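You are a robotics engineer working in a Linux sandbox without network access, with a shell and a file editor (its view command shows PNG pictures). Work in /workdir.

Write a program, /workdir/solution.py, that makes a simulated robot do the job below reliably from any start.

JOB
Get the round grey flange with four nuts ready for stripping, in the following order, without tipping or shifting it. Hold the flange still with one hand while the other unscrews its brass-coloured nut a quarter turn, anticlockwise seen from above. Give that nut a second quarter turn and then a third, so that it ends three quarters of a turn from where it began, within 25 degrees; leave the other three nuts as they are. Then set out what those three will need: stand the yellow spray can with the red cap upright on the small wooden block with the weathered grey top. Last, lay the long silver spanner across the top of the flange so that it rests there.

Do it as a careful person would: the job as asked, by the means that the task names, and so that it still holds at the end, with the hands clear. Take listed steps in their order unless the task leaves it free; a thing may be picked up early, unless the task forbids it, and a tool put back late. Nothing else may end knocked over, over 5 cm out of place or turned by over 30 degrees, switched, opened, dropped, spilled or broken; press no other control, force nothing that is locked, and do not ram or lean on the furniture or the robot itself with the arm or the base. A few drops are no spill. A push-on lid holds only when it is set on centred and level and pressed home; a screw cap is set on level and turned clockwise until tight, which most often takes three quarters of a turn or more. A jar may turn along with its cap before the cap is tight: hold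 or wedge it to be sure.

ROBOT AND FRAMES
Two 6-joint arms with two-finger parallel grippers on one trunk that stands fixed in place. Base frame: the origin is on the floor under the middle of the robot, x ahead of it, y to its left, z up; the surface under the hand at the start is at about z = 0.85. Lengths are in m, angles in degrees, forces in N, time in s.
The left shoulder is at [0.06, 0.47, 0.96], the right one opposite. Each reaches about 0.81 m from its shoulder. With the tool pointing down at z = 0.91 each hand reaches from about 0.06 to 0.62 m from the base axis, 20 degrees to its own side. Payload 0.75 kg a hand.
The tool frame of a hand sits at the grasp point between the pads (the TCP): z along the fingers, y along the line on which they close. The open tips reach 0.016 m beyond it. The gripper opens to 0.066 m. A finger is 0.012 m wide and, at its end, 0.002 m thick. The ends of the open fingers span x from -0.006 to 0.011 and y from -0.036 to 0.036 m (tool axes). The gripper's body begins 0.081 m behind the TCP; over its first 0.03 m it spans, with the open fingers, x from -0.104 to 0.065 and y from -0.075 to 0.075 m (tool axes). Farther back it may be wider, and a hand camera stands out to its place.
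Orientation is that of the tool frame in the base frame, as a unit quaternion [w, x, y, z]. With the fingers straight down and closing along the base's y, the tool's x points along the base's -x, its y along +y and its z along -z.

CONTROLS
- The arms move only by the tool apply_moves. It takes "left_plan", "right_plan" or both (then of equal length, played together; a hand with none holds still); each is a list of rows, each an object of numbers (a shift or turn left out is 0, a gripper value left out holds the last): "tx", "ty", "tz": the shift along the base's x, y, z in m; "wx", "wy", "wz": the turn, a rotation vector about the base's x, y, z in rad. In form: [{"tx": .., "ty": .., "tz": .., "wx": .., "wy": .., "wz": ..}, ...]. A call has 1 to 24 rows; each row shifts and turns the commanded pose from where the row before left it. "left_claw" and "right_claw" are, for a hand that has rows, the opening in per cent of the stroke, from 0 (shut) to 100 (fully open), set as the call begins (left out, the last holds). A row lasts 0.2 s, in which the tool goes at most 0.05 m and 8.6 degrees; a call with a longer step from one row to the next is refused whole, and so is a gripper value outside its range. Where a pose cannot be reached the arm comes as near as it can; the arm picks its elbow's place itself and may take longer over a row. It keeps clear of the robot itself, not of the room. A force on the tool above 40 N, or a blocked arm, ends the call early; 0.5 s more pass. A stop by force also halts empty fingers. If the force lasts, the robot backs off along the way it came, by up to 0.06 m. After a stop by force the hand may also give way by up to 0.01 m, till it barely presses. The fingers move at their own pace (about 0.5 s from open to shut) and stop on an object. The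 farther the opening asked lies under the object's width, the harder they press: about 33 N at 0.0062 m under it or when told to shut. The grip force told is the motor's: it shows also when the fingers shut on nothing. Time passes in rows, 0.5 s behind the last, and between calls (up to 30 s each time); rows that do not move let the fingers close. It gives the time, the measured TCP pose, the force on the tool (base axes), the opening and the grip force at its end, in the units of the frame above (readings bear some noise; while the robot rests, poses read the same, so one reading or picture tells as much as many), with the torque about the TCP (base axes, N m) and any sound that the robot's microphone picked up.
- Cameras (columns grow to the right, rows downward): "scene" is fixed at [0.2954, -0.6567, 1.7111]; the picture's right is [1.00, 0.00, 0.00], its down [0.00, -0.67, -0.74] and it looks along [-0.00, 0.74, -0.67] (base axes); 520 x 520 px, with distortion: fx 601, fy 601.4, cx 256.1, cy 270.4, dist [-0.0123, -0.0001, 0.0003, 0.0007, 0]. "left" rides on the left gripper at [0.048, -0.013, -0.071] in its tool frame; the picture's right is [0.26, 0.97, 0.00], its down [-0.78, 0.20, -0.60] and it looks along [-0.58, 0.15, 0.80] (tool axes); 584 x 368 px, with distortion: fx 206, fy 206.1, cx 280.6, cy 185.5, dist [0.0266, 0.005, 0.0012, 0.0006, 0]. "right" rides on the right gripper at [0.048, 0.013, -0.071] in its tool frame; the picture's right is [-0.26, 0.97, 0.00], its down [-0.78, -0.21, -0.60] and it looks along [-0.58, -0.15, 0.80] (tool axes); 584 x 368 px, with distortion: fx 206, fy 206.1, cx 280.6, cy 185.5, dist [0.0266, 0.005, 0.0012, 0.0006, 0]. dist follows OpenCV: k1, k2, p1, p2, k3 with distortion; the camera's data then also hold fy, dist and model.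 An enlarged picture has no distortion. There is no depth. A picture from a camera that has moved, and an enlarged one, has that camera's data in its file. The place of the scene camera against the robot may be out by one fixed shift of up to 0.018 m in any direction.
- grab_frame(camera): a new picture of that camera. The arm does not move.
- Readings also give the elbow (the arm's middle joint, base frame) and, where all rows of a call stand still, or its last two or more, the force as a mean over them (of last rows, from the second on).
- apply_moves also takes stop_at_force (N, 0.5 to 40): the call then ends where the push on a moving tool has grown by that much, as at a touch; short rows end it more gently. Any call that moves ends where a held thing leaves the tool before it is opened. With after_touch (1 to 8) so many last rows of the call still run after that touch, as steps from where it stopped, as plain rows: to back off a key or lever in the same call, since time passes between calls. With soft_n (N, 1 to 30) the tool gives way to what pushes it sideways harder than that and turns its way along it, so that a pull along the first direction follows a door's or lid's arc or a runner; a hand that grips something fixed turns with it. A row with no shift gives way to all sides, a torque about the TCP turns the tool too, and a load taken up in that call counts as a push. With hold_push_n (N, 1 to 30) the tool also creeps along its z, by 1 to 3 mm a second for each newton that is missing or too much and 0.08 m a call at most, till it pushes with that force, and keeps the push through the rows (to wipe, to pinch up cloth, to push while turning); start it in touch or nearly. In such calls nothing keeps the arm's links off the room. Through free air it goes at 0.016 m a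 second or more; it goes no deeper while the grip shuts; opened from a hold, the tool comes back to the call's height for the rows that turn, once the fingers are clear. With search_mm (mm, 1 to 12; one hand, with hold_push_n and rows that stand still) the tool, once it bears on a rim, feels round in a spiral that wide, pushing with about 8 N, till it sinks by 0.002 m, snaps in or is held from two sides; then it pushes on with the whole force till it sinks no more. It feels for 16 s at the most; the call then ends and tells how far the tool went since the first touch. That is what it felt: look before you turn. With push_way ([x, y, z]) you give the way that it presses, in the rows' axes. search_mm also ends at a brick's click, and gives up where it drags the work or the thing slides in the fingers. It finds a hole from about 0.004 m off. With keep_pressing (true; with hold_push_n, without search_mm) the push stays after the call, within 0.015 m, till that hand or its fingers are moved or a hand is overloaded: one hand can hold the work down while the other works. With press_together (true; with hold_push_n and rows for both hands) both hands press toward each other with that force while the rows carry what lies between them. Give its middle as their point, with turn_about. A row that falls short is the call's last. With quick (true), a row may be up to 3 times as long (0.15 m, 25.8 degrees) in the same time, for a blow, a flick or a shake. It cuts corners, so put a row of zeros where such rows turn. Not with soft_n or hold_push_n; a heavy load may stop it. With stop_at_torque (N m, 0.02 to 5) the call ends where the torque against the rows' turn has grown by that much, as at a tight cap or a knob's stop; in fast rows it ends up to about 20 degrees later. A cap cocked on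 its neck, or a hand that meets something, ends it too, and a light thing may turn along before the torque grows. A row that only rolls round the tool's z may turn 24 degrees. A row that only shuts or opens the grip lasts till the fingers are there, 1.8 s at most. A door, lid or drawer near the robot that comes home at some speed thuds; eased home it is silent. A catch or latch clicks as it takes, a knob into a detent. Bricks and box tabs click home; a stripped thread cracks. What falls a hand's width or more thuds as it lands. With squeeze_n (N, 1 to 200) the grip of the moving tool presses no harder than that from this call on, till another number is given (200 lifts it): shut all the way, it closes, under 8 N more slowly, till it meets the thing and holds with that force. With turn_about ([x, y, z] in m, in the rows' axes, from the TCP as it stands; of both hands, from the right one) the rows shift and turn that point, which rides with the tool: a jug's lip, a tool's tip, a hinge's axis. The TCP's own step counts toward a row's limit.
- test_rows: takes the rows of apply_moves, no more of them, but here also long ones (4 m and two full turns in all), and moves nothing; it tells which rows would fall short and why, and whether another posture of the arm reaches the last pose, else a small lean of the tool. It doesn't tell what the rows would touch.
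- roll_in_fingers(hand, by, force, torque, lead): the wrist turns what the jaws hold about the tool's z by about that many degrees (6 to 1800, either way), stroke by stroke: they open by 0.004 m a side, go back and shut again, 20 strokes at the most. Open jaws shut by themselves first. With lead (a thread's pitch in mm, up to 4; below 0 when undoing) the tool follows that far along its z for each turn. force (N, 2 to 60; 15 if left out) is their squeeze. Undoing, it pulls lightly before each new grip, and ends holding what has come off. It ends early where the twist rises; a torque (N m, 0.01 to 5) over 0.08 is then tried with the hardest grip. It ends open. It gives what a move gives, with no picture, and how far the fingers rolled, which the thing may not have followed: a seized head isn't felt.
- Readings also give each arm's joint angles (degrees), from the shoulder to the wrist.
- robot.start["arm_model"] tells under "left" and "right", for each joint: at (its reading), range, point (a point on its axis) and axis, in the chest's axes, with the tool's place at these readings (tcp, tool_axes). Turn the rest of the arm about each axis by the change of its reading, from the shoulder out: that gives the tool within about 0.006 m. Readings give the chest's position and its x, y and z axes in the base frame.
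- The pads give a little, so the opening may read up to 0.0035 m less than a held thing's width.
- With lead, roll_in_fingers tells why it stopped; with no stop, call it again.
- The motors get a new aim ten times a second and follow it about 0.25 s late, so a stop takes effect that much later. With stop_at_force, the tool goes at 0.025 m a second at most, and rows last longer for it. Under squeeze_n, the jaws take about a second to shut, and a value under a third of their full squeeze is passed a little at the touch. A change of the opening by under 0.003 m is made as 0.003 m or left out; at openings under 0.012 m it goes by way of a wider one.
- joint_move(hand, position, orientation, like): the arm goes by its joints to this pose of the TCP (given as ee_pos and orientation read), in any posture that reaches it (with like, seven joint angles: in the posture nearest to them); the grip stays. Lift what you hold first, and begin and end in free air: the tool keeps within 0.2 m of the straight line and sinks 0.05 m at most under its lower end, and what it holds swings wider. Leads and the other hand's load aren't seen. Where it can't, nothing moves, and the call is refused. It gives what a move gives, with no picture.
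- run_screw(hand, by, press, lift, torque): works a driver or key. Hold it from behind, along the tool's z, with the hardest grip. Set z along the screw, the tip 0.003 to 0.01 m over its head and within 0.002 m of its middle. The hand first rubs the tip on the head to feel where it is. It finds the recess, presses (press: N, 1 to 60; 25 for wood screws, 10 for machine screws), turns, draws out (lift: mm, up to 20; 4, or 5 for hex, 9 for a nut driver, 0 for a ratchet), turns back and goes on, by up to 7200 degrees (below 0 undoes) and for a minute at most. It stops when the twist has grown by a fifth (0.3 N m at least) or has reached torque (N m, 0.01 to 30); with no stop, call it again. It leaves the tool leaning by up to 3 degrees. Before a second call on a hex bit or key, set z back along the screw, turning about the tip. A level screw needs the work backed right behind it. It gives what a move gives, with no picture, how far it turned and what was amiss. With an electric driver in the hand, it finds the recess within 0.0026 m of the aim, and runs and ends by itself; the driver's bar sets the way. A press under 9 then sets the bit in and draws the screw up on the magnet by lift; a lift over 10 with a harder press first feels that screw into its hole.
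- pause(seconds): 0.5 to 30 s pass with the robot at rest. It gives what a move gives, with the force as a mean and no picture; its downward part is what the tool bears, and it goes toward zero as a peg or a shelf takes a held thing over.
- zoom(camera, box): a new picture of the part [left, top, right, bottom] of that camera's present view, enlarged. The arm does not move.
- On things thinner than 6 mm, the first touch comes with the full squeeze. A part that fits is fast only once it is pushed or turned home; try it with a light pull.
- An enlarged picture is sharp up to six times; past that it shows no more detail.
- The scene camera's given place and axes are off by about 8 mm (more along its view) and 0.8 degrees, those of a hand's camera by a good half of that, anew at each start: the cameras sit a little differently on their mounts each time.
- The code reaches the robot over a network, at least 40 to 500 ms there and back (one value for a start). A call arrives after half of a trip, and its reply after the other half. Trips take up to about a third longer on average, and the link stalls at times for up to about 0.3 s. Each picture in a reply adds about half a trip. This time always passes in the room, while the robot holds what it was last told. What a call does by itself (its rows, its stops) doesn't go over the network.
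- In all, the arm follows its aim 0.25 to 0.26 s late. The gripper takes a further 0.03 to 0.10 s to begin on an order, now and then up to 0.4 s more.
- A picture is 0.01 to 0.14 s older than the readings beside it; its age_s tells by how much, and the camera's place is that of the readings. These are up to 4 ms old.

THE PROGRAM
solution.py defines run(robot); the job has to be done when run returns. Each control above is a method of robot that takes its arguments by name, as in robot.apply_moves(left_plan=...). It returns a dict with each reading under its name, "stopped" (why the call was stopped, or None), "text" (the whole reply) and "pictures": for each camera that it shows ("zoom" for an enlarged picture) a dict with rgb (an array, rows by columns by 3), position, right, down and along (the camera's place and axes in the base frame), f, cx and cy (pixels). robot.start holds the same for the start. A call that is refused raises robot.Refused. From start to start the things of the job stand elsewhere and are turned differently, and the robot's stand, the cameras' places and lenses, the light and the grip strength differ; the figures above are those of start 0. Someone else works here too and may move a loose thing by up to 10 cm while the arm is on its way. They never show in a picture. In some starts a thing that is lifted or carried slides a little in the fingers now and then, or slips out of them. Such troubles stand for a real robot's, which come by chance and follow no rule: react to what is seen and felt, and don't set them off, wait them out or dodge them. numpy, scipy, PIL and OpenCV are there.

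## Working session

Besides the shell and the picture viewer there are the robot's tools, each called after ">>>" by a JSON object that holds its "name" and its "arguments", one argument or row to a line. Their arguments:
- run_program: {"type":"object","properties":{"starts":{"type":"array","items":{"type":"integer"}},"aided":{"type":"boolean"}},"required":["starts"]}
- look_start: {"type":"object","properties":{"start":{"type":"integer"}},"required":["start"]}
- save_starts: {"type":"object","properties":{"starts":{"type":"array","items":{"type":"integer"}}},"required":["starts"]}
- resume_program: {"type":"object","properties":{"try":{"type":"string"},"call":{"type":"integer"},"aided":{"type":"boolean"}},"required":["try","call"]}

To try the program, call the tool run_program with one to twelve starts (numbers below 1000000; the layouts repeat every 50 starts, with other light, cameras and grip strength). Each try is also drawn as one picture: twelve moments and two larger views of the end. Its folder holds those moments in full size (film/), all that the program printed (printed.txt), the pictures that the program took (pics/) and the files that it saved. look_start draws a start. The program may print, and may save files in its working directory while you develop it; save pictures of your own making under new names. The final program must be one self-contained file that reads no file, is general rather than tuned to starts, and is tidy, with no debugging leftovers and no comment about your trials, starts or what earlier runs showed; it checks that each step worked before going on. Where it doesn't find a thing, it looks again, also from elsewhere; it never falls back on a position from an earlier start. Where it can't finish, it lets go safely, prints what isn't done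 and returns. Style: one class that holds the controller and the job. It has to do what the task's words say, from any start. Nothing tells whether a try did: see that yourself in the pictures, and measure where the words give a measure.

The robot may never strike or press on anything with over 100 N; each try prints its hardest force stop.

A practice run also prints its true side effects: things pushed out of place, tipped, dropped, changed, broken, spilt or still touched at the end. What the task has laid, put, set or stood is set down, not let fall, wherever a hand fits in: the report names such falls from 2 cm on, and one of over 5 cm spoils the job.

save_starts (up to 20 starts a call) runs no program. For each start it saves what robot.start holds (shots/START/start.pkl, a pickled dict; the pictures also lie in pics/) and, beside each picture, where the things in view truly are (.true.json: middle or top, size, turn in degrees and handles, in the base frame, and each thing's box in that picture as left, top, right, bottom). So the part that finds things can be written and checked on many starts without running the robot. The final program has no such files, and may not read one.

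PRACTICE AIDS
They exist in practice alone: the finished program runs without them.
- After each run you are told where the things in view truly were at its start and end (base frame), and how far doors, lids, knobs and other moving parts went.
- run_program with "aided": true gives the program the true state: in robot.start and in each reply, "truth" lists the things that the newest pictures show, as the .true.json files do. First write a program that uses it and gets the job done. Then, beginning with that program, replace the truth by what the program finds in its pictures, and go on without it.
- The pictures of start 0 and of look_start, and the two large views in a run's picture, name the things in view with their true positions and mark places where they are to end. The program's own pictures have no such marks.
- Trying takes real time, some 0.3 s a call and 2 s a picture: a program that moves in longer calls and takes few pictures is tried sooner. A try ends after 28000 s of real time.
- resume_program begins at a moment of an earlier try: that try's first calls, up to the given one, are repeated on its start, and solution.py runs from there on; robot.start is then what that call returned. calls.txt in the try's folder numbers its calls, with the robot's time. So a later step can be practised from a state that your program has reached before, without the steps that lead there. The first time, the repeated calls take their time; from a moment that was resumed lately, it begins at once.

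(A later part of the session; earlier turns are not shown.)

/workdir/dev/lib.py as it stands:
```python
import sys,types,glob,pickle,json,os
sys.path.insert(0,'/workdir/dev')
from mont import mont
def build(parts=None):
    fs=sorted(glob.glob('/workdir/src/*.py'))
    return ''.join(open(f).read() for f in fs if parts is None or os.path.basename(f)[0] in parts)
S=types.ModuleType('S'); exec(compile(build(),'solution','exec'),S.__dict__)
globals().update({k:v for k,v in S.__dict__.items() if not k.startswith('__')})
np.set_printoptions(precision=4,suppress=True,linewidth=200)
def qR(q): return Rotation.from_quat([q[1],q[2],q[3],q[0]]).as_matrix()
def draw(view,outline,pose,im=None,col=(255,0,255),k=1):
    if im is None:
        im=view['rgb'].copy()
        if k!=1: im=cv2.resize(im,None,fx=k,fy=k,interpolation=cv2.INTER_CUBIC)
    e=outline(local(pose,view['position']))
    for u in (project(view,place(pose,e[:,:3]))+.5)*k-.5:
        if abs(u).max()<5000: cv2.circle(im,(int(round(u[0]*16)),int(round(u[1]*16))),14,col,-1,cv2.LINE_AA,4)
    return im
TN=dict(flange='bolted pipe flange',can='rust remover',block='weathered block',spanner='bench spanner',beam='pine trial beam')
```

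```bash
cd /workdir; sed -n 1,360p src/f_job.py
```

```text
# ------------------------------------------------------ the controller and job

ROW_KEYS = ("tx", "ty", "tz", "wx", "wy", "wz")
STILL = np.zeros(6)
OTHER = dict(left="right", right="left")
THINGS = ("flange", "can", "block", "spanner", "beam")
ATTEMPTS, HOLD_FORCE, TOUCH_FORCE, LONGEST_STROKE, CAN_HOVER = 8, 6, 3, 33.0, 0.032
HELD_GAPS, RELEASE_GAP = dict(can=(0.046, 0.059), spanner=(0.009, 0.018)), dict(can=FULL_GAP, spanner=0.032)

# What a hand holds: the thing, its pose in the tool frame, and its pose before it was taken.
Load = namedtuple("Load", "name pose source")


def require(condition, trouble):
    if not condition:
        raise RuntimeError(trouble)


def in_steps(change, length):
    """A shift and a rotation vector split into equal steps that are short enough for rows."""
    count = int(max(np.linalg.norm(change[:3]) / length, np.degrees(np.linalg.norm(change[3:])) / 6.5)) + 1
    return [change / count] * count


class FlangeJob:
    """Drives the robot through the job. A step that goes wrong raises RuntimeError and is begun afresh."""

    def __init__(self, robot):
        self.robot, self.state = robot, robot.start
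        self.start_poses = {hand: self.reading(hand) for hand in HANDS}
        self.aimed_axes = {hand: self.reading(hand)[1] for hand in HANDS}
        self.skew = {hand: np.eye(3) for hand in HANDS}
        self.rise = {hand: 0.0 for hand in HANDS}
        self.camera_error = {camera: np.zeros(3) for camera in (*HANDS, "scene")}
        self.load = {hand: None for hand in HANDS}
        self.layout, self.overviews = {}, []
        self.fallen, self.failed_holds, self.failed_ways = set(), [], []
        self.pressing, self.pressed_at = False, None
        self.turned, self.corner, self.unseen_stroke = 0.0, None, 0.0

    # Readings and their corrections

    def reading(self, hand):
        axes = Rotation.from_quat(np.roll(self.state[hand + "_orientation"], -1)).as_matrix()
        return np.array(self.state[hand + "_ee_pos"]), axes

    def skew_at(self, hand, position):
        """The turn from the hand's read axes to its true ones; it goes round with the arm."""
        frame = turn(UP, azimuth(hand, position))
        return frame @ self.skew[hand] @ frame.T

    def as_read(self, hand, pose):
        return pose[0] - self.rise[hand] * UP, self.skew_at(hand, pose[0]).T @ pose[1]

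    def pose(self, hand):
        position, axes = self.reading(hand)
        return position + self.rise[hand] * UP, self.skew_at(hand, position) @ axes

    def opening(self, hand):
        return self.state[hand + "_finger_gap"]

    def level(self, hand, seen, yaw=None):
        """Correct the hand's readings so that a thing it saw stands on the bench, with this yaw if given."""
        tcp = self.pose(hand)[0]
        fix = Rotation.from_rotvec(swing_between(seen[1][:, 2], UP)).as_matrix()
        if yaw is not None:
            fix = turn(UP, yaw - heading(fix @ seen[1][:, 0])) @ fix
        frame = turn(UP, azimuth(hand, tcp))
        origin = tcp + fix @ (seen[0] - tcp)
        self.skew[hand] = frame.T @ fix @ frame @ self.skew[hand]
        self.rise[hand] += BENCH_Z - origin[2]
        return on_bench(origin[0], origin[1], heading(fix @ seen[1][:, 0]))

    def shift_layout(self, shift):
        self.layout = {name: shifted(pose, shift) for name, pose in self.layout.items()}
        self.overviews = [dict(view, position=view["position"] + shift) for view in self.overviews]
        self.camera_error["scene"] += shift

    # Moving

    def send(self, hand, steps, **options):
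        """Run steps (a shift and a rotation vector each) as rows. Tells whether the robot stopped short."""
        for first in range(0, len(steps), 24):
            batch = steps[first:first + 24]
            for step in batch:
                self.aimed_axes[hand] = Rotation.from_rotvec(step[3:]).as_matrix() @ self.aimed_axes[hand]
            rows = [dict(zip(ROW_KEYS, step.tolist())) for step in batch]
            self.state = self.robot.apply_moves(**{hand + "_plan": rows}, **options)
            stopped = bool(self.state["stopped"]) or "out of reach" in self.state["text"]
            if stopped:
                self.aimed_axes[hand] = self.reading(hand)[1]
            if self.state["stopped"]:
                self.pressing = False
            self.check_load(hand)
            if stopped:
                return True
        return False

    def follow(self, hand, poses, stride):
        """Move from where the hand is through poses; the rows get shorter near full stretch."""
        steps, last = [], (self.reading(hand)[0], self.aimed_axes[hand])
        for pose in poses:
            target = self.as_read(hand, pose)
            change = np.r_[target[0] - last[0], rotvec(target[1] @ last[1].T)]
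            steps += in_steps(change, min(stride, max(0.008, 0.4 * reach_slack(hand, target))))
            last = target
        return self.send(hand, steps + [STILL])

    def settle(self, hand, pose, level=0.002, upright=0.004, tries=10):
        """Close in on a pose nearby, from above where it lies lower. Tells whether the soft joints got there."""
        gain, before, resisted, play = 1.0, 0.0, 0.0, 0.04
        for attempt in range(tries + 1):
            error = pose[0] - self.pose(hand)[0]
            askew = np.degrees(np.linalg.norm(rotvec(self.as_read(hand, pose)[1] @ self.aimed_axes[hand].T)))
            there = np.hypot(*error[:2]) < level and abs(error[2]) < upright and askew < 1.5
            bearing_down = error[2] < 0 and self.state[hand + "_force"][2] > 20
            if there or attempt == tries or resisted > play or bearing_down:
                return there
            bounced = error[2] * before < 0 and abs(error[2]) > upright
            gain, before = (0.3 * gain if bounced else min(2 * gain, 1.0)), error[2]
            rise = gain * (error[2] + 0.35 * max(-error[2] - upright, 0))
            self.follow(hand, [shifted(pose, (rise - error[2]) * UP)], 0.012)
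            sunk = pose[0][2] - error[2] - self.pose(hand)[0][2]
            resisted = resisted - rise if sunk < 0.002 < -rise else 0.0
            play = 0.04 if rise > 0 else 0.012 if sunk > 0.002 else play  # the joints stick only on turning back

    def lift(self, hand, by, way=UP):
        """Draw the hand away by most of this distance. It aims straight up until the sticking joints follow."""
        start = self.pose(hand)
        for _ in range(7):
            moved = self.pose(hand)[0] - start[0]
            if moved @ way > 0.7 * by:
                break
            shift = by * way if moved[2] > 0.002 or way is UP else 0.018 * UP
            self.follow(hand, [within_reach(hand, shifted(start, shift), 0.006)], 0.012)

    def travel(self, hand, pose, lowest=0.0):
        """Go to a pose in free air, over the things that are in the way."""
        load = self.load[hand]
        room = dict(without(self.layout, load and load.name), hand=self.pose(OTHER[hand]))
        points = load and place(load.pose, LOAD_POINTS[load.name])
        stride, stops = 0.02 if load else 0.035, 0.0
        while self.follow(hand, route(room, hand, self.pose(hand), pose, self.opening(hand), points, lowest), stride):
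            stretched = reach_slack(hand, self.reading(hand)) < 0.025  # here the joints' friction reads as a large force
            stride, stops = 0.012, stops + (0.2 if stretched else 1)
            require(stops < 3, f"the {hand} arm was stopped on its way")

    def park(self, hand):
        pose = SHOULDER[hand] + 0.26 * bearing(-20) + 0.20 * UP, tool_axes(-20, 80)
        if np.linalg.norm(pose[0] - self.pose(hand)[0]) > 0.05:
            self.travel(hand, pose)

    def grip(self, hand, gap):
        self.send(hand, [STILL], **{hand + "_claw": 100 * gap / FULL_GAP})

    def roll(self, hand, degrees):
        """Turn the wrist alone, anticlockwise seen from behind the hand."""
        self.send(hand, in_steps(np.r_[0, 0, 0, -np.radians(degrees) * self.aimed_axes[hand][:, 2]], 1) + [STILL])

    def push_down(self, hand, force, inward=0.0, **options):
        """Sink until the hand bears on something with this force, slanting toward the shoulder if asked."""
        way = -UP - inward * bearing(azimuth(hand, self.pose(hand)[0]))
        for _ in range(6):
            before = self.pose(hand)[0][2]
            self.send(hand, [STILL] * 14, hold_push_n=force, push_way=(way / np.linalg.norm(way)).tolist(), **options)
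            if before - self.pose(hand)[0][2] < 0.002:
                break

    # Looking

    def view(self, camera):
        return self.view_of(camera, self.robot.grab_frame(camera=camera)["pictures"][camera])

    def placed(self, camera, picture, taken_at=None):
        """A picture with its camera's place corrected, and carried along if the hand has moved since."""
        if camera == "scene":
            return dict(picture, position=picture["position"] + self.camera_error[camera])
        then, now = taken_at or self.reading(camera), self.pose(camera)
        position = place(now, local(then, picture["position"]) + self.camera_error[camera])
        return dict(picture, position=position, **{a: now[1] @ then[1].T @ picture[a] for a in ("right", "down", "along")})

    def view_of(self, camera, picture):
        """A picture without what the fingers hide in it, or for the scene camera the arms."""
        hulls = {hand: arm_hulls(hand, self.pose(hand), self.opening(hand)) for hand in HANDS}
        hiding = hulls["left"] + hulls["right"] if camera == "scene" else hulls[camera][:2]
        return masked(make_view(self.placed(camera, picture)), hiding, 0.2 if camera == "scene" else 0.7)

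    def close_up(self, camera, point, radius):
        """An enlarged picture of what lies within a radius of a point."""
        whole = self.placed(camera, self.robot.start["pictures"][camera], self.start_poses.get(camera))
        height, width = whole["rgb"].shape[:2]
        depth = max((point - whole["position"]) @ whole["along"], 0.03)
        half = np.clip(radius * whole["f"] / depth, 16, height / 2)
        u, v = np.clip(project(whole, point), half, [width - half, height - half])
        box = [int(u - half), int(v - half), int(u + half), int(v + half)]
        return self.view_of(camera, self.robot.zoom(camera=camera, box=box)["pictures"]["zoom"])

    def calibrate(self, hand, view):
        """Find the camera's true place on the hand from where the open fingers show."""
        pose, gap = self.pose(hand), self.opening(hand)
        bare = dict(view, clear=np.ones_like(view["clear"]))
        fits = [fit(bare, lambda eye: fingers_outline(gap), shifted(pose, pose[1] @ [x, y, 0]), [0.006] * 3 + [0.02] * 3, 0.005)
                for x, y in product((-0.004, 0.004), repeat=2)]
        seen, support, _ = max(fits, key=lambda result: result[1])
        if support > 0.7:
            self.camera_error[hand] = self.camera_error[hand] - local(pose, seen[0])
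        return support > 0.7

    def look_from(self, hand, point, back, height, pitch):
        """Bring a hand's camera to bear on a point of the bench."""
        yaw = azimuth(hand, point)
        back = min(back, level_distance(point, SHOULDER[hand]) - 0.2)
        pose = on_bench(*point[:2])[0] - back * bearing(yaw) + height * UP, tool_axes(yaw, pitch)
        while hand_clearance(self.layout, hand, within_reach(hand, pose, 0.04), FULL_GAP) < 0.04 and pose[0][2] < 1.2:
            pose = shifted(pose, 0.02 * UP)
        self.travel(hand, within_reach(hand, pose, 0.04))

    def survey(self, *names):
        """Find things in the scene camera's picture. Returns the names of those that don't show."""
        view, missing = self.view("scene"), []
        for name in names:
            seen = seek(view, self.layout, name, (0.45, 0.0), 0.62, 0.8)
            if seen is None:
                missing.append(name)
                continue
            if name == "flange":
                near = self.close_up("scene", place(seen, [0, 0, 0.02]), 0.11)
                seen = face_brass(near, fit(near, flange_outline, seen, [0.03, 0.03, 0.03, 0.8, 0.8, 0.01], 0.003)[0])[0]
                seen = through_nut(seen, fit_nut(near, seen))
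                self.camera_error["scene"][2] += BENCH_Z - seen[0][2]
                view = dict(view, position=view["position"] + (BENCH_Z - seen[0][2]) * UP)
            self.layout[name] = at_rest(name, seen)
        self.overviews.append(view)
        return missing

    def find(self, *names):
        """Find things with the scene camera, else with the arms out of its way, else from the hands."""
        missing = self.survey(*names)
        if missing:
            for hand in HANDS:
                self.park(hand)
            missing = self.survey(*missing)
        for hand, y in (("left", 0.35), ("left", 0.05), ("right", -0.35), ("right", -0.05)):
            if missing:
                self.look_from(hand, np.array([0.45, y]), 0.15, 0.30, 70)
                missing = [name for name in missing if not self.sight(hand, name, (0.45, y), 0.35)]
                self.park(hand)
        require(set(missing) <= {"beam"}, f"cannot find the {' or the '.join(missing)}")

    def sight(self, camera, name, near=None, reach=0.14):
        """Look for a thing near a point, or near its last place, and enter it in the layout. Tells whether it shows."""
        near = self.layout[name][0] if near is None else near
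        view = self.close_up(camera, near + TOP[name] / 2 * UP, 0.18) if camera == "scene" else self.view(camera)
        seen = seek(view, self.layout, name, near, reach, 0.8 if camera == "scene" else 2)
        if seen is not None:
            self.layout[name] = at_rest(name, face_brass(view, seen)[0] if name == "flange" else seen)
        return seen is not None

    def sight_flange(self, hand, slant):
        """The flange and its brass nut as a hand sees them, near where the layout has them."""
        view, known = self.view(hand), self.layout["flange"]
        seen = locate(view, "flange", known, 0.06, slant)
        require(seen is not None, "the flange is not where it was")
        faced, clearness = face_brass(view, seen)
        if clearness < 0.3:
            faced = seen[0], seen[1] @ turn(UP, yaw_of(known) - yaw_of(seen))
        require(abs(wrap(yaw_of(faced) - yaw_of(known))) < 12, "the flange has been turned")
        nut = fit_nut(self.close_up(hand, place(faced, [BOLT_R, 0, BRASS_TOP]), 0.03), faced)
        return through_nut(faced, nut), nut

    def take_bearings(self, hand):
        """Bring a hand's readings and the layout into agreement by a look at the flange."""
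        known = self.layout["flange"]
        shift = self.level(hand, self.sight_flange(hand, 4)[0], yaw_of(known))[0] - known[0]
        require(np.linalg.norm(shift) < 0.045, "the flange has been moved")
        self.shift_layout(shift)

    def level_on_flange(self, hand, reach=0.03):
        """The same without the yaw, for where little of the flange may show. Tells whether it did."""
        known = self.layout["flange"]
        seen = locate(self.view(hand), "flange", known, reach, 2)
        if seen is not None:
            self.shift_layout(self.level(hand, seen)[0] - known[0])
        return seen is not None

    # The nut

    def plan_hands(self):
        """Plan both hands' places on the flange; the can is set aside if it leaves the right arm no way."""
        def room_by_can(hold):
            return hand_clearance(dict(can=self.layout["can"]), "right", compose(self.layout["flange"], hold.pose), hold.gap)

        free = plan_hold(without(self.layout, "can"), self.as_read, self.failed_holds)
        if room_by_can(free) < 0.05:
            self.look_at_can()
        if room_by_can(free) > 0.025:
            return free
        cramped = plan_hold(self.layout, self.as_read, self.failed_holds)
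        if cramped.cost < free.cost + 0.3 and room_by_can(cramped) > 0.022:
            return cramped
        self.set_can_aside(spots_aside(self.layout, free))
        return free

    def hold_flange(self, hold):
        """Press the right hand's fingertips on the flange."""
        def target(height):
            return shifted(compose(self.layout["flange"], hold.pose), height * UP)

        self.grip("right", hold.gap)
        self.travel("right", within_reach("right", target(0.065), 0.008))
        self.settle("right", target(0.05), 0.004, 0.008, 4)
        require(self.level_on_flange("right"), "the flange is not under the right hand")
        if hold.cost > 0.6:
            hold = plan_hold(self.layout, self.as_read, self.failed_holds, like=hold)
        self.settle("right", target(0.025), 0.004, 0.008, 4)
        self.level_on_flange("right")
        self.settle("right", target(0.012), 0.002, 0.007, 6)
        self.press_flange(target(0))

    def press_flange(self, pose):
        """Bear down on the flange with the right hand at this pose, more lightly where the arm is at full stretch."""
        def short(depth):
            return max(0.003 - reach_slack("right", self.as_read("right", shifted(pose, -depth * UP))), 0)

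        force, depth = (TOUCH_FORCE, PRESS_DEPTH / 2) if short(PRESS_DEPTH) else (HOLD_FORCE, PRESS_DEPTH)
        self.push_down("right", force, short(depth) / (depth + self.pose("right")[0][2] - pose[0][2]), keep_pressing=True)
        tips = local(self.layout["flange"], place(self.pose("right"), finger_tips(self.opening("right"))))
        x, y, z = tips[tips[:, 2].argmin()]
        require(abs(z - FLANGE_H) < 0.006 and np.hypot(x, y) < FLANGE_R and level_distance(self.pose("right")[0], pose[0]) < 0.015,
                "the right hand missed the flange's top")
        self.pressing, self.pressed_at = True, self.pose("right")[0]

    def count_turn(self, nut):
        """Add up the nut's turn from where its corners point; they repeat every 60 degrees."""
        pose, support = nut
        require(support > 0.55, "the brass nut does not show clearly")
        corner = yaw_of(pose) - yaw_of(self.layout["flange"])
        if self.corner is not None:
            self.turned += self.unseen_stroke / 2 + wrap(corner - self.corner - self.unseen_stroke / 2, 60)
        self.corner, self.unseen_stroke = corner, 0.0

    def check_nut_from_above(self):
        seen, (nut, support) = self.sight_flange("left", 2)
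        self.layout["flange"] = self.level("left", seen, yaw_of(self.layout["flange"]))
        self.count_turn((compose(self.layout["flange"], relative(seen, nut)), support))

    def check_nut_between_fingers(self):
        """Measure the nut from close by. Tells whether it showed well enough."""
        flange = self.layout["flange"]
        nut, support = fit_nut(self.close_up("left", place(flange, [BOLT_R, 0, BRASS_TOP]), 0.025), flange)
        if support > 0.7:
            self.layout["flange"] = shifted(flange, (nut[0] - place(flange, [BOLT_R, 0, 0])) * [1, 1, 0])
            self.count_turn((nut, support))
        return support > 0.7

    def stroke(self, hold, most):
        """Take the nut by two flats and turn it by at most this much, within the wrist's free sector."""
        def flats():
```

```bash
cd /workdir; sed -n 360,700p src/f_job.py
```

```text
        def flats():
            return hold.yaw + (self.corner + yaw_of(self.layout["flange"]) - hold.yaw + 3) % 60 - 3

        def at_nut(yaw):
            return nut_pose(self.layout["flange"], yaw, hold.lean)

        now, yaw = self.pose("left"), flats()
        if np.linalg.norm(now[0] - at_nut(yaw)[0]) > 0.012 or abs(wrap(yaw_of(now) - yaw_of(at_nut(yaw)))) > 10:
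            self.rise_off_nut()
            self.settle("left", backed(at_nut(yaw), NUT_HOVER), 0.004, 0.008, 4)
            self.check_nut_from_above()
            yaw += wrap(flats() - yaw, 60)
            self.settle("left", backed(at_nut(yaw), NUT_HOVER - 0.008), 0.003, 0.009, 4)
            if not self.settle("left", at_nut(yaw), 0.002, 0.0033):
                return self.rise_off_nut()
            self.check_nut_between_fingers()
        if not self.settle("left", at_nut(yaw), 0.0025, 0.0033):
            return self.rise_off_nut()
        if not self.pressing:
            self.press_flange(self.pose("right"))
        self.grip("left", 0.0)
        if self.pressing and abs(self.opening("left") - NUT_FLATS) < 0.0035:
            self.unseen_stroke = min(most, LONGEST_STROKE, hold.yaw + STROKE_ROOM - 3 - yaw)
            self.roll("left", self.unseen_stroke)
        self.grip("left", NUT_GAP)
        if not self.check_nut_between_fingers():
            self.rise_off_nut()
            self.check_nut_from_above()

    def rise_off_nut(self):
        now = self.pose("left")
        missing = BENCH_Z + STUD_TOP + TIP_Z + 0.014 - now[0][2]
        if missing > 0:
            self.lift("left", missing + 0.003, -now[1][:, 2])

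    def turn_nut(self):
        self.find(*THINGS)
        self.park("right")
        self.look_from("left", self.layout["flange"][0], 0.07, 0.17, 78)
        self.survey(*THINGS)
        self.take_bearings("left")
        self.park("left")
        self.look_from("right", self.layout["flange"][0], 0.13, 0.17, 60)
        self.take_bearings("right")
        self.survey("can", "block")
        hold = self.plan_hands()
        try:
            self.hold_flange(hold)
            self.unscrew(hold)
        except RuntimeError:
            self.failed_holds.append(hold)
            raise

    def unscrew(self, hold):
        """Give the nut its three quarter turns while the right hand holds the flange."""
        self.grip("left", NUT_GAP)
        above = backed(nut_pose(self.layout["flange"], hold.yaw + STROKE_ROOM / 3, hold.lean), 0.10)
        self.travel("left", within_reach("left", above))
        self.check_nut_from_above()
        for goal in (90, 180, 270):
            for _ in range(12):
                if self.turned > goal - 4:
                    break
                require(np.linalg.norm(self.pose("right")[0] - self.pressed_at) < 0.008, "the right hand has lost its hold")
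                self.stroke(hold, goal - self.turned)
            require(abs(self.turned - goal) < 12 or goal < min(self.turned, 270), "the nut does not follow the fingers")
        self.rise_off_nut()
        self.settle("left", within_reach("left", above), 0.01, 0.02, 3)
        self.check_nut_from_above()
        require(abs(self.turned - 270) < 15, "the nut is not at three quarters of a turn")

    # Carrying

    def take(self, hand, name, pose):
        """Shut the fingers on a thing that has this pose."""
        self.grip(hand, 0.0)
        self.load[hand] = Load(name, relative(self.pose(hand), pose), pose)
        self.check_load(hand)

    def check_load(self, hand):
        """What the fingers have lost has to be taken and set down anew, wherever it fell."""
        load = self.load[hand]
        if load and not HELD_GAPS[load.name][0] < self.opening(hand) < HELD_GAPS[load.name][1]:
            self.fallen.add(load.name)
            self.let_go(hand)
            raise RuntimeError(f"the {load.name} is not between the fingers")

    def carried(self, hand):
        return compose(self.pose(hand), self.load[hand].pose)

    def bringing(self, hand, pose):
        """The hand's pose that gives what it holds this pose."""
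        return compose(pose, inverse(self.load[hand].pose))

    def let_go(self, hand):
        """Open the fingers and draw them clear."""
        name = self.load[hand].name
        self.layout[name] = at_rest(name, self.carried(hand))
        self.load[hand] = None
        self.grip(hand, RELEASE_GAP[name])
        self.lift(hand, 0.09, -self.pose(hand)[1][:, 2])

    def put_down(self, hand):
        """Lower what the hand holds until it is borne, and let go."""
        self.push_down(hand, TOUCH_FORCE)
        self.fallen.discard(self.load[hand].name)
        self.let_go(hand)

    def put_back(self, hand):
        """Return what the hand holds to where it came from."""
        above = self.bringing(hand, shifted(self.load[hand].source, 0.025 * UP))
        self.lift(hand, 0.03)
        self.travel(hand, above)
        self.settle(hand, above, 0.004, 0.01, 3)
        self.put_down(hand)

    # The can

    def look_at_can(self):
        self.look_from("right", self.layout["can"][0], 0.09, self.layout["can"][0][2] - BENCH_Z + 0.30, 70)
        require(self.sight("right", "can"), "the can is not where it was")

    def pick_can(self, destination):
        """Take the can by its cap, steeply but so that the arm reaches the destination too."""
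        self.grip("right", FULL_GAP)
        self.look_at_can()
        feet = self.layout["can"][0], destination + 0.03 * UP
        pitch = next((p for p in (55, 45, 35) if min(reach_slack("right", cap_pose(foot, p)) for foot in feet) > 0.085), 25)
        self.travel("right", backed(cap_pose(feet[0], pitch), 0.085))
        self.settle("right", backed(cap_pose(feet[0], pitch), 0.07), 0.004, 0.008, 4)
        seen = locate(self.view("right"), "can", self.layout["can"], 0.03, 2)
        require(seen is not None, "the can is not before the fingers")
        foot = place(seen, [0, 0, CAP_GRIP_Z]) - CAP_GRIP_Z * UP
        for back in (0.05, 0.0):
            there = self.settle("right", backed(cap_pose(foot, pitch), back), 0.003, 0.006, 6)
        require(there, "the right hand does not get round the can's cap")
        self.take("right", "can", (foot, turn(UP, azimuth("right", foot))))

    def carry_can(self, foot):
        """Lift the can and bring its foot over a point, upright."""
        pose = self.bringing("right", (foot + CAN_HOVER * UP, turn(UP, azimuth("right", foot))))
        require(reach_slack("right", pose) > 0.01, "the can's place is out of reach")
        self.lift("right", max(pose[0][2] - self.pose("right")[0][2], 0.001))
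        self.travel("right", pose)
        self.settle("right", pose, 0.008, 0.012, 3)

    def bare_spot(self, spots):
        """The first of these spots where the right hand's camera shows bare bench."""
        for aim in spots[::len(spots) // 4 + 1]:
            self.look_from("right", aim, 0.09, 0.30, 70)
            self.overviews.append(self.view("right"))
            for spot in spots:
                if bareness(self.layout, self.overviews, spot + CAN_FOOTING).mean() > 0.92:
                    return spot
        raise RuntimeError("there is no place to set the can aside")

    def set_can_aside(self, spots):
        spot = self.bare_spot(spots)
        self.pick_can(spot)
        self.carry_can(spot)
        self.put_down("right")
        self.look_at_can()

    def sight_can_over_block(self, touching):
        """The carried can as the scene camera sees it, and the level way from its foot to the middle of the block.

        That camera is poor at depth, so the can is slid along the line of sight to the height that it must have.
        """
        hanging = shifted((self.pose("right")[0], np.eye(3)), -CAP_GRIP_Z * UP)
        view = self.close_up("scene", hanging[0] + 0.08 * UP, 0.17)
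        can = locate(view, "can", hanging, 0.05, 3)
        require(can is not None, "the carried can does not show")
        self.layout["can"] = can
        block = seek(view, self.layout, "block", self.layout["block"][0], 0.14, 0.8)
        require(block is not None, "the block does not show")
        self.layout["block"], top = at_rest("block", block), block[0] + BLOCK[2] * UP
        borne = touching and -0.018 < hanging[0][2] - top[2] < 0.036  # the can may have slid down in the fingers
        height = top[2] + CAN_R * np.sin(np.radians(tilt_of(can))) if borne else hanging[0][2]
        ray = can[0] - view["position"]
        can = shifted(can, ray * (height - can[0][2]) / ray[2])
        return can, (top - can[0]) * [1, 1, 0], borne

    def can_is_set(self):
        self.find("can", "block")
        self.sight("scene", "can")
        along, across, height = np.abs(local(self.layout["block"], self.layout["can"][0]))
        return along < 0.04 and across < 0.018 and height > 0.02 and "can" not in self.fallen

    def stand_can(self):
        if self.can_is_set():
            return
        self.pick_can(self.layout["block"][0] + BLOCK[2] * UP)
        self.carry_can(self.layout["block"][0] + BLOCK[2] * UP)
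        allowance = np.zeros(3)  # for how the can strays while it is lowered
        for attempt in range(6):
            can, way, _ = self.sight_can_over_block(False)
            if np.linalg.norm(way) > 0.035:
                self.carry_can(self.carried("right")[0] * [1, 1, 0] + way + (BENCH_Z + BLOCK[2]) * UP)
                continue
            righting = swing_between(can[1][:, 2], UP)
            shift = way + allowance + np.cross(righting, CAP_GRIP_Z * can[1][:, 2])
            self.send("right", in_steps(np.r_[shift, righting], 0.008) + [STILL])
            self.push_down("right", TOUCH_FORCE)
            can, way, borne = self.sight_can_over_block(True)
            along, across, _ = way @ self.layout["block"][1]
            if borne and np.hypot(along / 2.5, across) < 0.007 + 0.0012 * attempt and tilt_of(can) < 3.5 + 0.3 * attempt:
                break
            allowance += 0.8 * way * borne
            self.lift("right", CAN_HOVER)
        else:
            raise RuntimeError("the can does not get onto the block")
        self.put_down("right")
        self.withdraw()
        require(self.can_is_set(), "the can is not on the block")

    # The spanner

    def look_at_spanner(self):
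        self.grip("left", FULL_GAP)
        self.look_from("left", self.layout["spanner"][0], 0.06, 0.20, 80)
        require(self.sight("left", "spanner"), "the spanner is not where it was")

    def pick_spanner(self, grip):
        """Take the spanner with the hand at this pose in its frame."""
        def target(height):
            return shifted(compose(self.layout["spanner"], grip), height * UP)

        raised = self.layout["spanner"][0][2] > BENCH_Z
        spread = [0.01, 0.01, 0.008, 3, 3, 4] if raised else [0.01, 0.01, 0.005, 0.5, 1, 4]
        self.travel("left", within_reach("left", target(0.10)))
        for height in (0.09, 0.04):
            self.settle("left", within_reach("left", target(height)), 0.004, 0.01, 3)
            view, known = self.view("left"), self.layout["spanner"]
            fits = [fit(view, spanner_outline, shifted(known, aside * known[1][:, 1]), spread, 0.007)
                    for aside in (0, -0.012, 0.012, -0.024, 0.024)]
            seen, support, _ = max(fits, key=lambda result: result[1])
            require(support > 0.62, "the spanner is not under the fingers")
            self.layout["spanner"] = at_rest("spanner", seen if raised else on_bench(*seen[0][:2], yaw_of(seen)))
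        self.grip("left", SPANNER_GAP)
        self.settle("left", target(0.015), 0.003, 0.007, 5)
        if raised:
            self.settle("left", target(0), 0.003, 0.004, 5)
        else:
            self.push_down("left", TOUCH_FORCE)
        self.take("left", "spanner", compose(self.pose("left"), inverse(grip)))
        self.lift("left", 0.05)

    def spanner_on_flange(self):
        along, across, _ = np.abs(local(self.layout["spanner"], self.layout["flange"][0] + FLANGE_H * UP))
        return along < 0.04 and across < 0.022 and abs(self.layout["spanner"][0][2] - BENCH_Z - FLANGE_H) < 0.016

    def spanner_lies_level(self):
        """Measure the spanner's slope against the flange's top, in one enlarged picture from the hand."""
        view = self.close_up("left", self.layout["spanner"][0], 0.16)
        flange = locate(view, "flange", self.layout["flange"], 0.03, 2)
        seen, support, _ = fit(view, spanner_outline, self.layout["spanner"], [0.01, 0.01, 0.01, LEANING, LEANING, 3], 0.005)
        return flange is None or support < 0.35 or abs(slope_of(relative(flange, seen))) < 4.5

    def lay_spanner(self):
        self.overviews = []
        self.find("flange", "spanner")
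        self.look_from("left", self.layout["flange"][0], 0.07, 0.28, 78)
        if self.level_on_flange("left", 0.06):
            self.overviews.append(self.view("left"))
        self.look_at_spanner()
        if self.spanner_on_flange() and "spanner" not in self.fallen and self.spanner_lies_level():
            return
        grip, across = plan_spanner(self.layout, self.overviews, self.failed_ways)

        def target(height):
            return shifted(compose(compose(self.layout["flange"], across), grip), height * UP)

        self.pick_spanner(grip)
        self.travel("left", within_reach("left", target(0.055)), BENCH_Z + 0.10)
        require(self.level_on_flange("left"), "the flange is not under the spanner")
        self.settle("left", target(0.035), 0.005, 0.012, 2)
        self.settle("left", target(0.015), 0.003, 0.007, 5)
        self.push_down("left", TOUCH_FORCE)
        if self.pose("left")[0][2] - target(0)[0][2] > 0.009 + 0.005 * len(self.failed_ways):
            self.failed_ways.append(yaw_of(across))
            raise RuntimeError("the spanner does not come down onto the flange")
        self.put_down("left")
        self.look_at_spanner()
        require(self.spanner_on_flange(), "the spanner is not across the flange")
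        if not self.spanner_lies_level():
            self.fallen.add("spanner")
            self.failed_ways.append(yaw_of(across))
            raise RuntimeError("the spanner does not lie level on the flange")

    # The job

    def withdraw(self):
        """Put back what is held, free the fingers and park both hands."""
        for hand in HANDS:
            if self.load[hand]:
                self.put_back(hand)
            if hand == "left" and self.opening(hand) < NUT_GAP - 0.005:
                self.grip(hand, NUT_GAP)
            pose = self.pose(hand)
            if pose[0][2] < BENCH_Z + 0.11 or hand_clearance(self.layout, hand, pose, self.opening(hand)) < 0.02:
                self.lift(hand, *((0.08, -pose[1][:, 2]) if hand == "left" else (0.04, UP)))
            self.park(hand)
            if self.opening(hand) < FULL_GAP - 0.003:
                self.grip(hand, FULL_GAP)

    def attempt(self, step):
        """Run a step, afresh after each trouble, until it has worked. Tells whether it did."""
        for count in range(ATTEMPTS):
            try:
                if count:
                    self.withdraw()
                step()
                return True
            except (RuntimeError, self.robot.Refused) as trouble:
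                print(f"Trouble: {trouble}.")
        return False

    def run(self):
        for hand in HANDS:
            self.calibrate(hand, self.view_of(hand, self.robot.start["pictures"][hand]))
        steps = [(self.turn_nut, "turning the brass nut"), (self.stand_can, "standing the can on the block"),
                 (self.lay_spanner, "laying the spanner across the flange")]
        for index, (step, _) in enumerate(steps):
            done, clear = self.attempt(step), self.attempt(self.withdraw)
            if not (done and clear):
                undone = [what for _, what in steps[index + done:]] + ([] if clear else ["drawing the hands clear"])
                print(f"Not done: {', '.join(undone)}.")
                return
        print(f"Done: the nut is turned by {self.turned:.0f} degrees, the can and the spanner are set out.")


def run(robot):
    FlangeJob(robot).run()
```

```bash
cd /workdir; cat dev/hooks.py dev/mk.py dev/full.py dev/show.py dev/t_cv.py | head -220; ls runs/024_start66 | head -60
```

```text
# ---- development hooks
import builtins as _b, pickle as _pk, time as _time
np.set_printoptions(precision=4, suppress=True, linewidth=200)
_LOG = open('log.txt', 'w')
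_CALLS = open('calls.pkl', 'wb')
def log(*a): _b.print(*a, file=_LOG, flush=True)
def mm(v, d=1): return '[' + ' '.join(f'{x * 1000:.{d}f}' for x in v) + ']'
def ls(v, d=0): return '[' + ' '.join(f'{x:.{d}f}' for x in v) + ']'
class Proxy:
    def __init__(s, robot): s._r = robot; s.start = robot.start; s.Refused = robot.Refused; s.n = 0; s.job = None; s.truth = {}; s.note(robot.start); s.last = robot.start
    def note(s, r):
        for t in r.get('truth') or []: s.truth[t['name']] = t
    def __getattr__(s, name):
        def call(**kw):
            r = getattr(s._r, name)(**kw); s.n += 1; s.note(r)
            _pk.dump((s.n, name, kw, {k: v for k, v in r.items() if k not in ('pictures', 'truth')}), _CALLS); _CALLS.flush()
            if 'left_ee_pos' in r and s.job:
                for h in [h for h in HANDS if h + '_plan' in kw] or HANDS:
                    rows = kw.get(h + '_plan', []); d = np.sum([[q[k] for k in ROW_KEYS] for q in rows] + [STILL], axis=0)
                    p = np.array(r[h + '_ee_pos']); R = Rotation.from_quat(np.roll(r[h + '_orientation'], -1)).as_matrix(); o = 'left' if h == 'right' else 'right'
                    log(f"#{s.n} t{r['t']:.0f} {h[0].upper()}{len(rows)}", *[f'{k}={round(v, 1) if isinstance(v, float) else v}' for k, v in kw.items() if not k.endswith(('_plan', '_way'))], mm(p), 'cmd', mm(d[:3]), f'{np.degrees(np.linalg.norm(d[3:])):.0f}d', 'err', mm(p - s.last[h + '_ee_pos'] - d[:3]),
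                        'rot', f"{np.degrees(np.linalg.norm(rotvec(R @ s.job.aimed_axes[h].T))):.1f}", 'F', ls(r[h + '_force']), 'gap', round(r[h + '_finger_gap'] * 1000, 1), f"{r[h + '_gripper_force']:.0f}N", 'o', mm([r[o + '_ee_pos'][2]]), f"{r[o + '_force'][2]:.0f}", r['stopped'] or '')
                extra = [l for l in r['text'].split('\n') if l.strip() and not l.startswith(('left_', 'right_', 't:', 'chest')) and 'joints allow' not in l and not l.startswith('stops so far')]
                if extra: log('   ', ' | '.join(extra)[:400])
                s.last = r
            elif name == 'test_rows': log('test', r['text'][:300])
            return r
        return call
_view_of = FlangeJob.view_of
def view_of(self, camera, picture):
    v = _view_of(self, camera, picture); n = self.robot.n
    _pk.dump(dict({k: x for k, x in v.items() if k not in ('maps', 'clear')}, clear=v['clear'].astype(np.uint8), layout=dict(self.layout), tools={h: self.pose(h) for h in HANDS}, gaps={h: self.opening(h) for h in HANDS}, truth=dict(self.robot.truth)), open(f'v{n:03d}_{camera}.pkl', 'wb'))
    log(f'  v{n:03d}_{camera}')
    return v
FlangeJob.view_of = view_of
def fmt(x):
    if isinstance(x, tuple) and len(x) == 2 and getattr(x[1], 'shape', 0) == (3, 3): return f'({mm(x[0])} yaw {yaw_of(x):.1f} tilt {tilt_of(x):.1f})'
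    if isinstance(x, dict): return '{..}' if 'rgb' in x else '{' + ', '.join(f'{k}: {fmt(v)}' for k, v in x.items()) + '}'
    if isinstance(x, (tuple, list)): return '(' + ', '.join(fmt(y) for y in x[:6]) + ')'
    if isinstance(x, (float, np.floating)): return f'{x:.4g}'
    return str(x)
def trace(owner, name):
    f = owner[name] if isinstance(owner, dict) else getattr(owner, name)
    def g(*a, **k):
        r = f(*a, **k)
        log('  >', name, fmt([x for x in a if isinstance(x, (str, int, float))]), '->', fmt(r))
        if name == 'level': log('     skew', ls(np.degrees(rotvec(a[0].skew[a[1]])), 1), 'rise', mm([a[0].rise[a[1]]]))
        return r
    owner.__setitem__(name, g) if isinstance(owner, dict) else setattr(owner, name, g)
for _n in list(globals()):
    if _n in ('best_fit', 'face_brass', 'fit_nut', 'plan_hold', 'plan_spanner'): trace(globals(), _n)
for _n in dir(FlangeJob):
    if _n.startswith(('calibrate', 'settle', 'level', 'sight_can', 'spanner_', 'bare_spot')): trace(FlangeJob, _n)
def dev_job(robot):
    for c in (*HANDS, 'scene'):
        if c not in robot.start.setdefault('pictures', {}): robot.start['pictures'][c] = robot.grab_frame(camera=c)['pictures'][c]
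    p = Proxy(robot); job = FlangeJob(p); p.job = job; return job
def print(*a): _b.print(*a); log('!!!', *a)
_count = FlangeJob.count_turn
def count_turn(self, nut):
    _count(self, nut); t = self.robot.truth.get('brass flange nut', {}).get('now')
    log(f'  = turned {self.turned:.1f} truth', t and round(t - 1080, 1), 'nut in tool', mm(local(self.pose('left'), place(nut[0], [0, 0, BRASS_TOP]))))
FlangeJob.count_turn = count_turn
def announce(name):
    f = getattr(FlangeJob, name)
    def g(*a, **k):
        log('==', name); return f(*a, **k)
    setattr(FlangeJob, name, g)
for _n in ('turn_nut', 'hold_flange', 'press_flange', 'stroke', 'pick_can', 'carry_can', 'put_down', 'put_back', 'set_can_aside', 'stand_can', 'pick_spanner', 'let_go', 'lay_spanner', 'withdraw'): announce(_n)
_fit = fit
import sys as _sys
def fit(*a):
    r = _fit(*a)
    if _sys._getframe(1).f_locals.get('self') is not None and _sys._getframe(1).f_code.co_name not in ('<listcomp>', 'calibrate'): log('  > fit', fmt(r), 'moved', mm(r[0][0] - a[2][0]))
    return r
_hold = FlangeJob.hold_flange
def hold_flange(self, hold):
    try: _hold(self, hold)
    finally:
        f = self.layout['flange']; P = self.pose('right'); t = local(f, place(P, np.vstack([finger_corners(s, self.opening('right'))[:4] for s in (1, -1)]))); t = t[t[:, 2].argmin()]
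        log('  = hold miss', mm(P[0] - compose(f, hold.pose)[0]), 'tip r', mm([np.hypot(*t[:2]), t[2] - FLANGE_H]), 'slack', mm([reach_slack('right', self.reading('right'))]))
FlangeJob.hold_flange = hold_flange
_lies = FlangeJob.spanner_lies_level
def spanner_lies_level(self):
    r = _lies(self); log('  = truth', {k: self.robot.truth.get('bench spanner', {}).get(k) for k in ('centre', 'yaw', 'tilt')}); return r
FlangeJob.spanner_lies_level = spanner_lies_level
_slope = slope_of
def slope_of(p):
    r = _slope(p); log(f'  = slope {r:.1f} in', _sys._getframe(1).f_code.co_name, mm(p[0])); return r
import sys,glob
src=''.join(open(f).read() for f in sorted(glob.glob('/workdir/src/*.py')))
if sys.argv[1]!='final': src+=open('/workdir/dev/hooks.py').read()+open('/workdir/dev/'+sys.argv[1]).read()
compile(src,'solution.py','exec'); open('/workdir/solution.py','w').write(src)
def run(robot):
    try: dev_job(robot).run()
    except Exception as e:
        import traceback; log(traceback.format_exc()); print('CRASH', repr(e)[:150])
from t_cv import *
# show.py run/view ... : draws the layout as it stood at the NEXT saved view (i.e. after the fit)
ims=[];L=[]
args=sys.argv[1:]; sc=1
if args[0].startswith('x'): sc=float(args.pop(0)[1:])
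for f in args:
    run,n=f.split('/'); fs=sorted(glob.glob(f'/workdir/runs/{run}/v*.pkl')); k=[i for i,x in enumerate(fs) if os.path.basename(x).startswith(f'v{int(n):03d}')][0]
    v=loadv(fs[k]); lay=pickle.load(open(fs[min(k+1,len(fs)-1)],'rb'))['layout']; im=v['rgb'].copy()
    for name,col in dict(can=(255,0,255),block=(0,255,255),spanner=(255,0,0),flange=(0,255,0)).items():
        if name in lay: draw(v,OUTLINES[name],lay[name],im,col)
    ims.append(im);L.append(f)
mont(ims,'/workdir/dev/m.png',3,L,sc)
from lib import *
import sys
def loadv(f):
    v=pickle.load(open(f,'rb')); v['maps']=colour_maps(v['rgb']); v['clear']=v['clear'].astype(np.float32); return v
if __name__=='__main__':
    ims=[];L=[]
    for f in sys.argv[1:]:
        v=loadv('/workdir/runs/'+f+'.pkl'); im=draw(v,can_outline,v['layout']['can']); 
        if 'block' in v['layout']: draw(v,OUTLINES['block'],v['layout']['block'],im,(0,255,255))
        ims.append(im);L.append(f)
    mont(ims,'/workdir/dev/m.png',3,L)
calls.pkl
calls.txt
film
film.png
log.txt
pics
printed.txt
solution.py
v000_left.pkl
v000_right.pkl
v001_scene.pkl
v002_scene.pkl
v007_scene.pkl
v008_scene.pkl
v009_left.pkl
v010_left.pkl
v015_right.pkl
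v019_scene.pkl
v020_scene.pkl
v022_scene.pkl
v023_scene.pkl
v024_left.pkl
v025_left.pkl
v030_right.pkl
v034_scene.pkl
v035_scene.pkl
v037_scene.pkl
v038_scene.pkl
v039_left.pkl
v040_left.pkl
v045_right.pkl
v046_right.pkl
v047_scene.pkl
v051_right.pkl
v054_right.pkl
v060_left.pkl
v061_left.pkl
v064_left.pkl
v065_left.pkl
v069_left.pkl
v073_left.pkl
v078_left.pkl
v084_left.pkl
v085_left.pkl
v092_left.pkl
v096_left.pkl
v101_left.pkl
v105_left.pkl
v106_left.pkl
v110_left.pkl
v114_left.pkl
v119_left.pkl
v123_left.pkl
v124_left.pkl
v128_left.pkl
v132_left.pkl
v137_left.pkl
v141_left.pkl
v145_left.pkl
v146_left.pkl
```

```bash
cd /workdir/dev; export OMP_NUM_THREADS=1; python3 show.py 024_start66/15 024_start66/30 024_start66/45; head -75 ../runs/024_start66/log.txt | cut -c1-220
```

```text
  v000_left
  > calibrate (left) -> True
  v000_right
  > calibrate (right) -> True
== turn_nut
  v001_scene
  > best_fit (flange, 0.8) -> ([564.4 121.3 852.7] yaw 0.0 tilt 0.7)
  v002_scene
  > fit (([565.4 115.3 860.7] yaw -0.0 tilt 0.4), 0.9551, 1) moved [1.0 -6.0 8.0]
  > face_brass () -> (([565.4 115.3 860.7] yaw 122.0 tilt 0.4), 3.097)
  > fit_nut () -> (([536.2 161.1 861.1] yaw 136.8 tilt 0.4), 0.9934)
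  > best_fit (can, 0.8) -> ([463.4 -222.4 847.6] yaw 0.0 tilt 0.3)
  > best_fit (block, 0.8) -> ([332.9 -225.5 850.7] yaw 69.3 tilt 0.3)
  > best_fit (spanner, 0.8) -> ([317.3 242.9 850.1] yaw -98.5 tilt 0.3)
  > best_fit (beam, 0.8) -> ([591.5 -237.9 847.1] yaw 89.7 tilt 0.3)
#3 t14 R24 [309.0 -561.9 1163.3] cmd [22.4 -490.1 38.1] 22d err [4.7 -3.0 3.3] rot 1.2 F [11 -2 7] gap 66.0 0N o [1115.8] -2 
#4 t15 R2 [308.5 -562.3 1163.1] cmd [0.0 0.0 0.0] 0d err [-0.5 -0.4 -0.2] rot 1.1 F [9 -2 7] gap 66.0 0N o [1115.8] -2 
#5 t21 L24 [518.5 222.1 1021.8] cmd [277.6 -447.6 -88.1] 34d err [-2.0 2.7 -5.9] rot 1.0 F [-21 12 -9] gap 66.0 0N o [1162.9] 2 
#6 t23 L6 [507.2 158.3 1013.9] cmd [-12.4 -63.9 -7.7] 3d err [1.1 0.1 -0.2] rot 0.7 F [-22 15 -10] gap 66.0 0N o [1162.9] 2 
  v007_scene
  > best_fit (flange, 0.8) -> ([564.6 116.4 848.5] yaw 0.0 tilt 0.2)
  v008_scene
  > fit (([565.4 115.1 850.3] yaw 0.0 tilt 0.4), 0.962, 1) moved [0.8 -1.4 1.8]
  > face_brass () -> (([565.4 115.1 850.3] yaw 122.0 tilt 0.4), 2.921)
  > fit_nut () -> (([536.2 160.8 850.6] yaw 136.9 tilt 0.4), 1)
  > best_fit (can, 0.8) -> ([463.4 -222.5 847.6] yaw 0.0 tilt 0.3)
  > best_fit (block, 0.8) -> ([332.9 -225.6 850.5] yaw 69.2 tilt 0.3)
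  > best_fit (spanner, 0.8) -> ([317.2 242.4 850.1] yaw -98.3 tilt 0.1)
  > best_fit (beam, 0.8) -> ([591.5 -238.0 846.9] yaw 89.8 tilt 0.3)
  v009_left
  > best_fit (flange, 4) -> ([555.5 110.3 847.8] yaw -0.0 tilt 3.0)
  > face_brass () -> (([555.5 110.3 847.8] yaw 122.0 tilt 3.0), 3.175)
  v010_left
  > fit_nut () -> (([527.3 155.7 847.7] yaw 137.0 tilt 3.0), 1)
  > level (left, 122.6) -> ([563.1 116.3 850.0] yaw 122.6 tilt 0.0)
     skew [2.9 -0.9 0.7] rise [1.5]
#11 t35 L14 [309.4 376.2 1163.2] cmd [-202.9 222.8 144.6] 15d err [5.1 -4.9 4.7] rot 0.7 F [11 -5 9] gap 66.0 0N o [1163.1] 2 
#12 t41 R24 [504.8 -170.5 1143.6] cmd [201.3 391.2 -17.9] 56d err [-2.9 0.5 -1.6] rot 1.4 F [-18 -13 -14] gap 66.0 0N o [1162.6] 6 
#13 t46 R24 [444.0 -19.5 1088.2] cmd [-61.5 151.2 -58.5] 16d err [0.7 -0.2 3.1] rot 1.1 F [2 2 7] gap 66.0 0N o [1162.4] 2 
#14 t48 R6 [460.7 -0.0 1020.8] cmd [16.9 19.8 -66.7] 0d err [-0.2 -0.3 -0.7] rot 1.0 F [3 3 8] gap 66.0 0N o [1162.5] 3 
  v015_right
  > best_fit (flange, 4) -> None
!!! Trouble: the flange is not where it was.
== withdraw
#16 t54 R24 [466.8 -70.8 1119.5] cmd [2.8 -78.2 121.5] 5d err [3.3 7.4 -22.8] rot 2.7 F [10 10 1] gap 66.0 0N o [1162.5] 2 
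#17 t60 R24 [395.6 -503.2 1153.0] cmd [-73.8 -427.0 13.9] 52d err [2.6 -5.4 19.6] rot 1.3 F [12 -0 7] gap 66.0 0N o [1162.7] 2 
#18 t61 R6 [308.3 -558.6 1159.9] cmd [-85.3 -53.8 3.8] 15d err [-2.0 -1.6 3.1] rot 1.2 F [9 -3 6] gap 66.0 0N o [1162.8] 2 
== turn_nut
  v019_scene
  > best_fit (flange, 0.8) -> ([562.3 117.7 848.3] yaw 0.0 tilt 0.2)
  v020_scene
  > fit (([563.1 116.3 850.0] yaw 0.0 tilt 0.4), 0.9628, 1) moved [0.8 -1.4 1.7]
  > face_brass () -> (([563.1 116.3 850.0] yaw 122.0 tilt 0.4), 3.021)
  > fit_nut () -> (([533.8 162.1 850.4] yaw 137.0 tilt 0.4), 0.9832)
  > best_fit (can, 0.8) -> ([461.1 -221.2 847.6] yaw 0.0 tilt 0.3)
  > best_fit (block, 0.8) -> ([330.5 -224.3 850.5] yaw 69.2 tilt 0.3)
  > best_fit (spanner, 0.8) -> ([314.9 244.0 850.1] yaw -98.5 tilt 0.3)
  > best_fit (beam, 0.8) -> ([589.1 -236.7 847.0] yaw 89.8 tilt 0.3)
#21 t74 L16 [502.8 159.6 1014.7] cmd [198.7 -220.9 -144.3] 15d err [-3.0 3.0 -3.8] rot 0.8 F [-21 16 -10] gap 66.0 0N o [1159.9] 1 
  v022_scene
  > best_fit (flange, 0.8) -> ([562.3 117.6 848.4] yaw 0.0 tilt 0.2)
  v023_scene
  > fit (([563.0 116.3 850.1] yaw 0.0 tilt 0.4), 0.9633, 1) moved [0.8 -1.3 1.7]
  > face_brass () -> (([563.0 116.3 850.1] yaw 122.0 tilt 0.4), 2.923)
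  > fit_nut () -> (([533.8 162.0 850.4] yaw 136.9 tilt 0.4), 1)
  > best_fit (can, 0.8) -> ([461.0 -221.2 847.6] yaw 0.0 tilt 0.3)
  > best_fit (block, 0.8) -> ([330.6 -224.3 850.6] yaw 69.2 tilt 0.3)
  > best_fit (spanner, 0.8) -> ([314.9 243.5 850.1] yaw -98.3 tilt 0.1)
  > best_fit (beam, 0.8) -> ([589.1 -236.7 846.8] yaw 89.8 tilt 0.3)
  v024_left
  > best_fit (flange, 4) -> ([563.4 116.0 850.8] yaw 0.0 tilt 0.2)
  > face_brass () -> (([563.4 116.0 850.8] yaw 124.0 tilt 0.2), 3.161)
  v025_left
  > fit_nut () -> (([534.1 161.6 850.8] yaw 137.5 tilt 0.2), 1)
  > level (left, 122.6) -> ([562.9 116.3 850.0] yaw 122.6 tilt 0.0)
```

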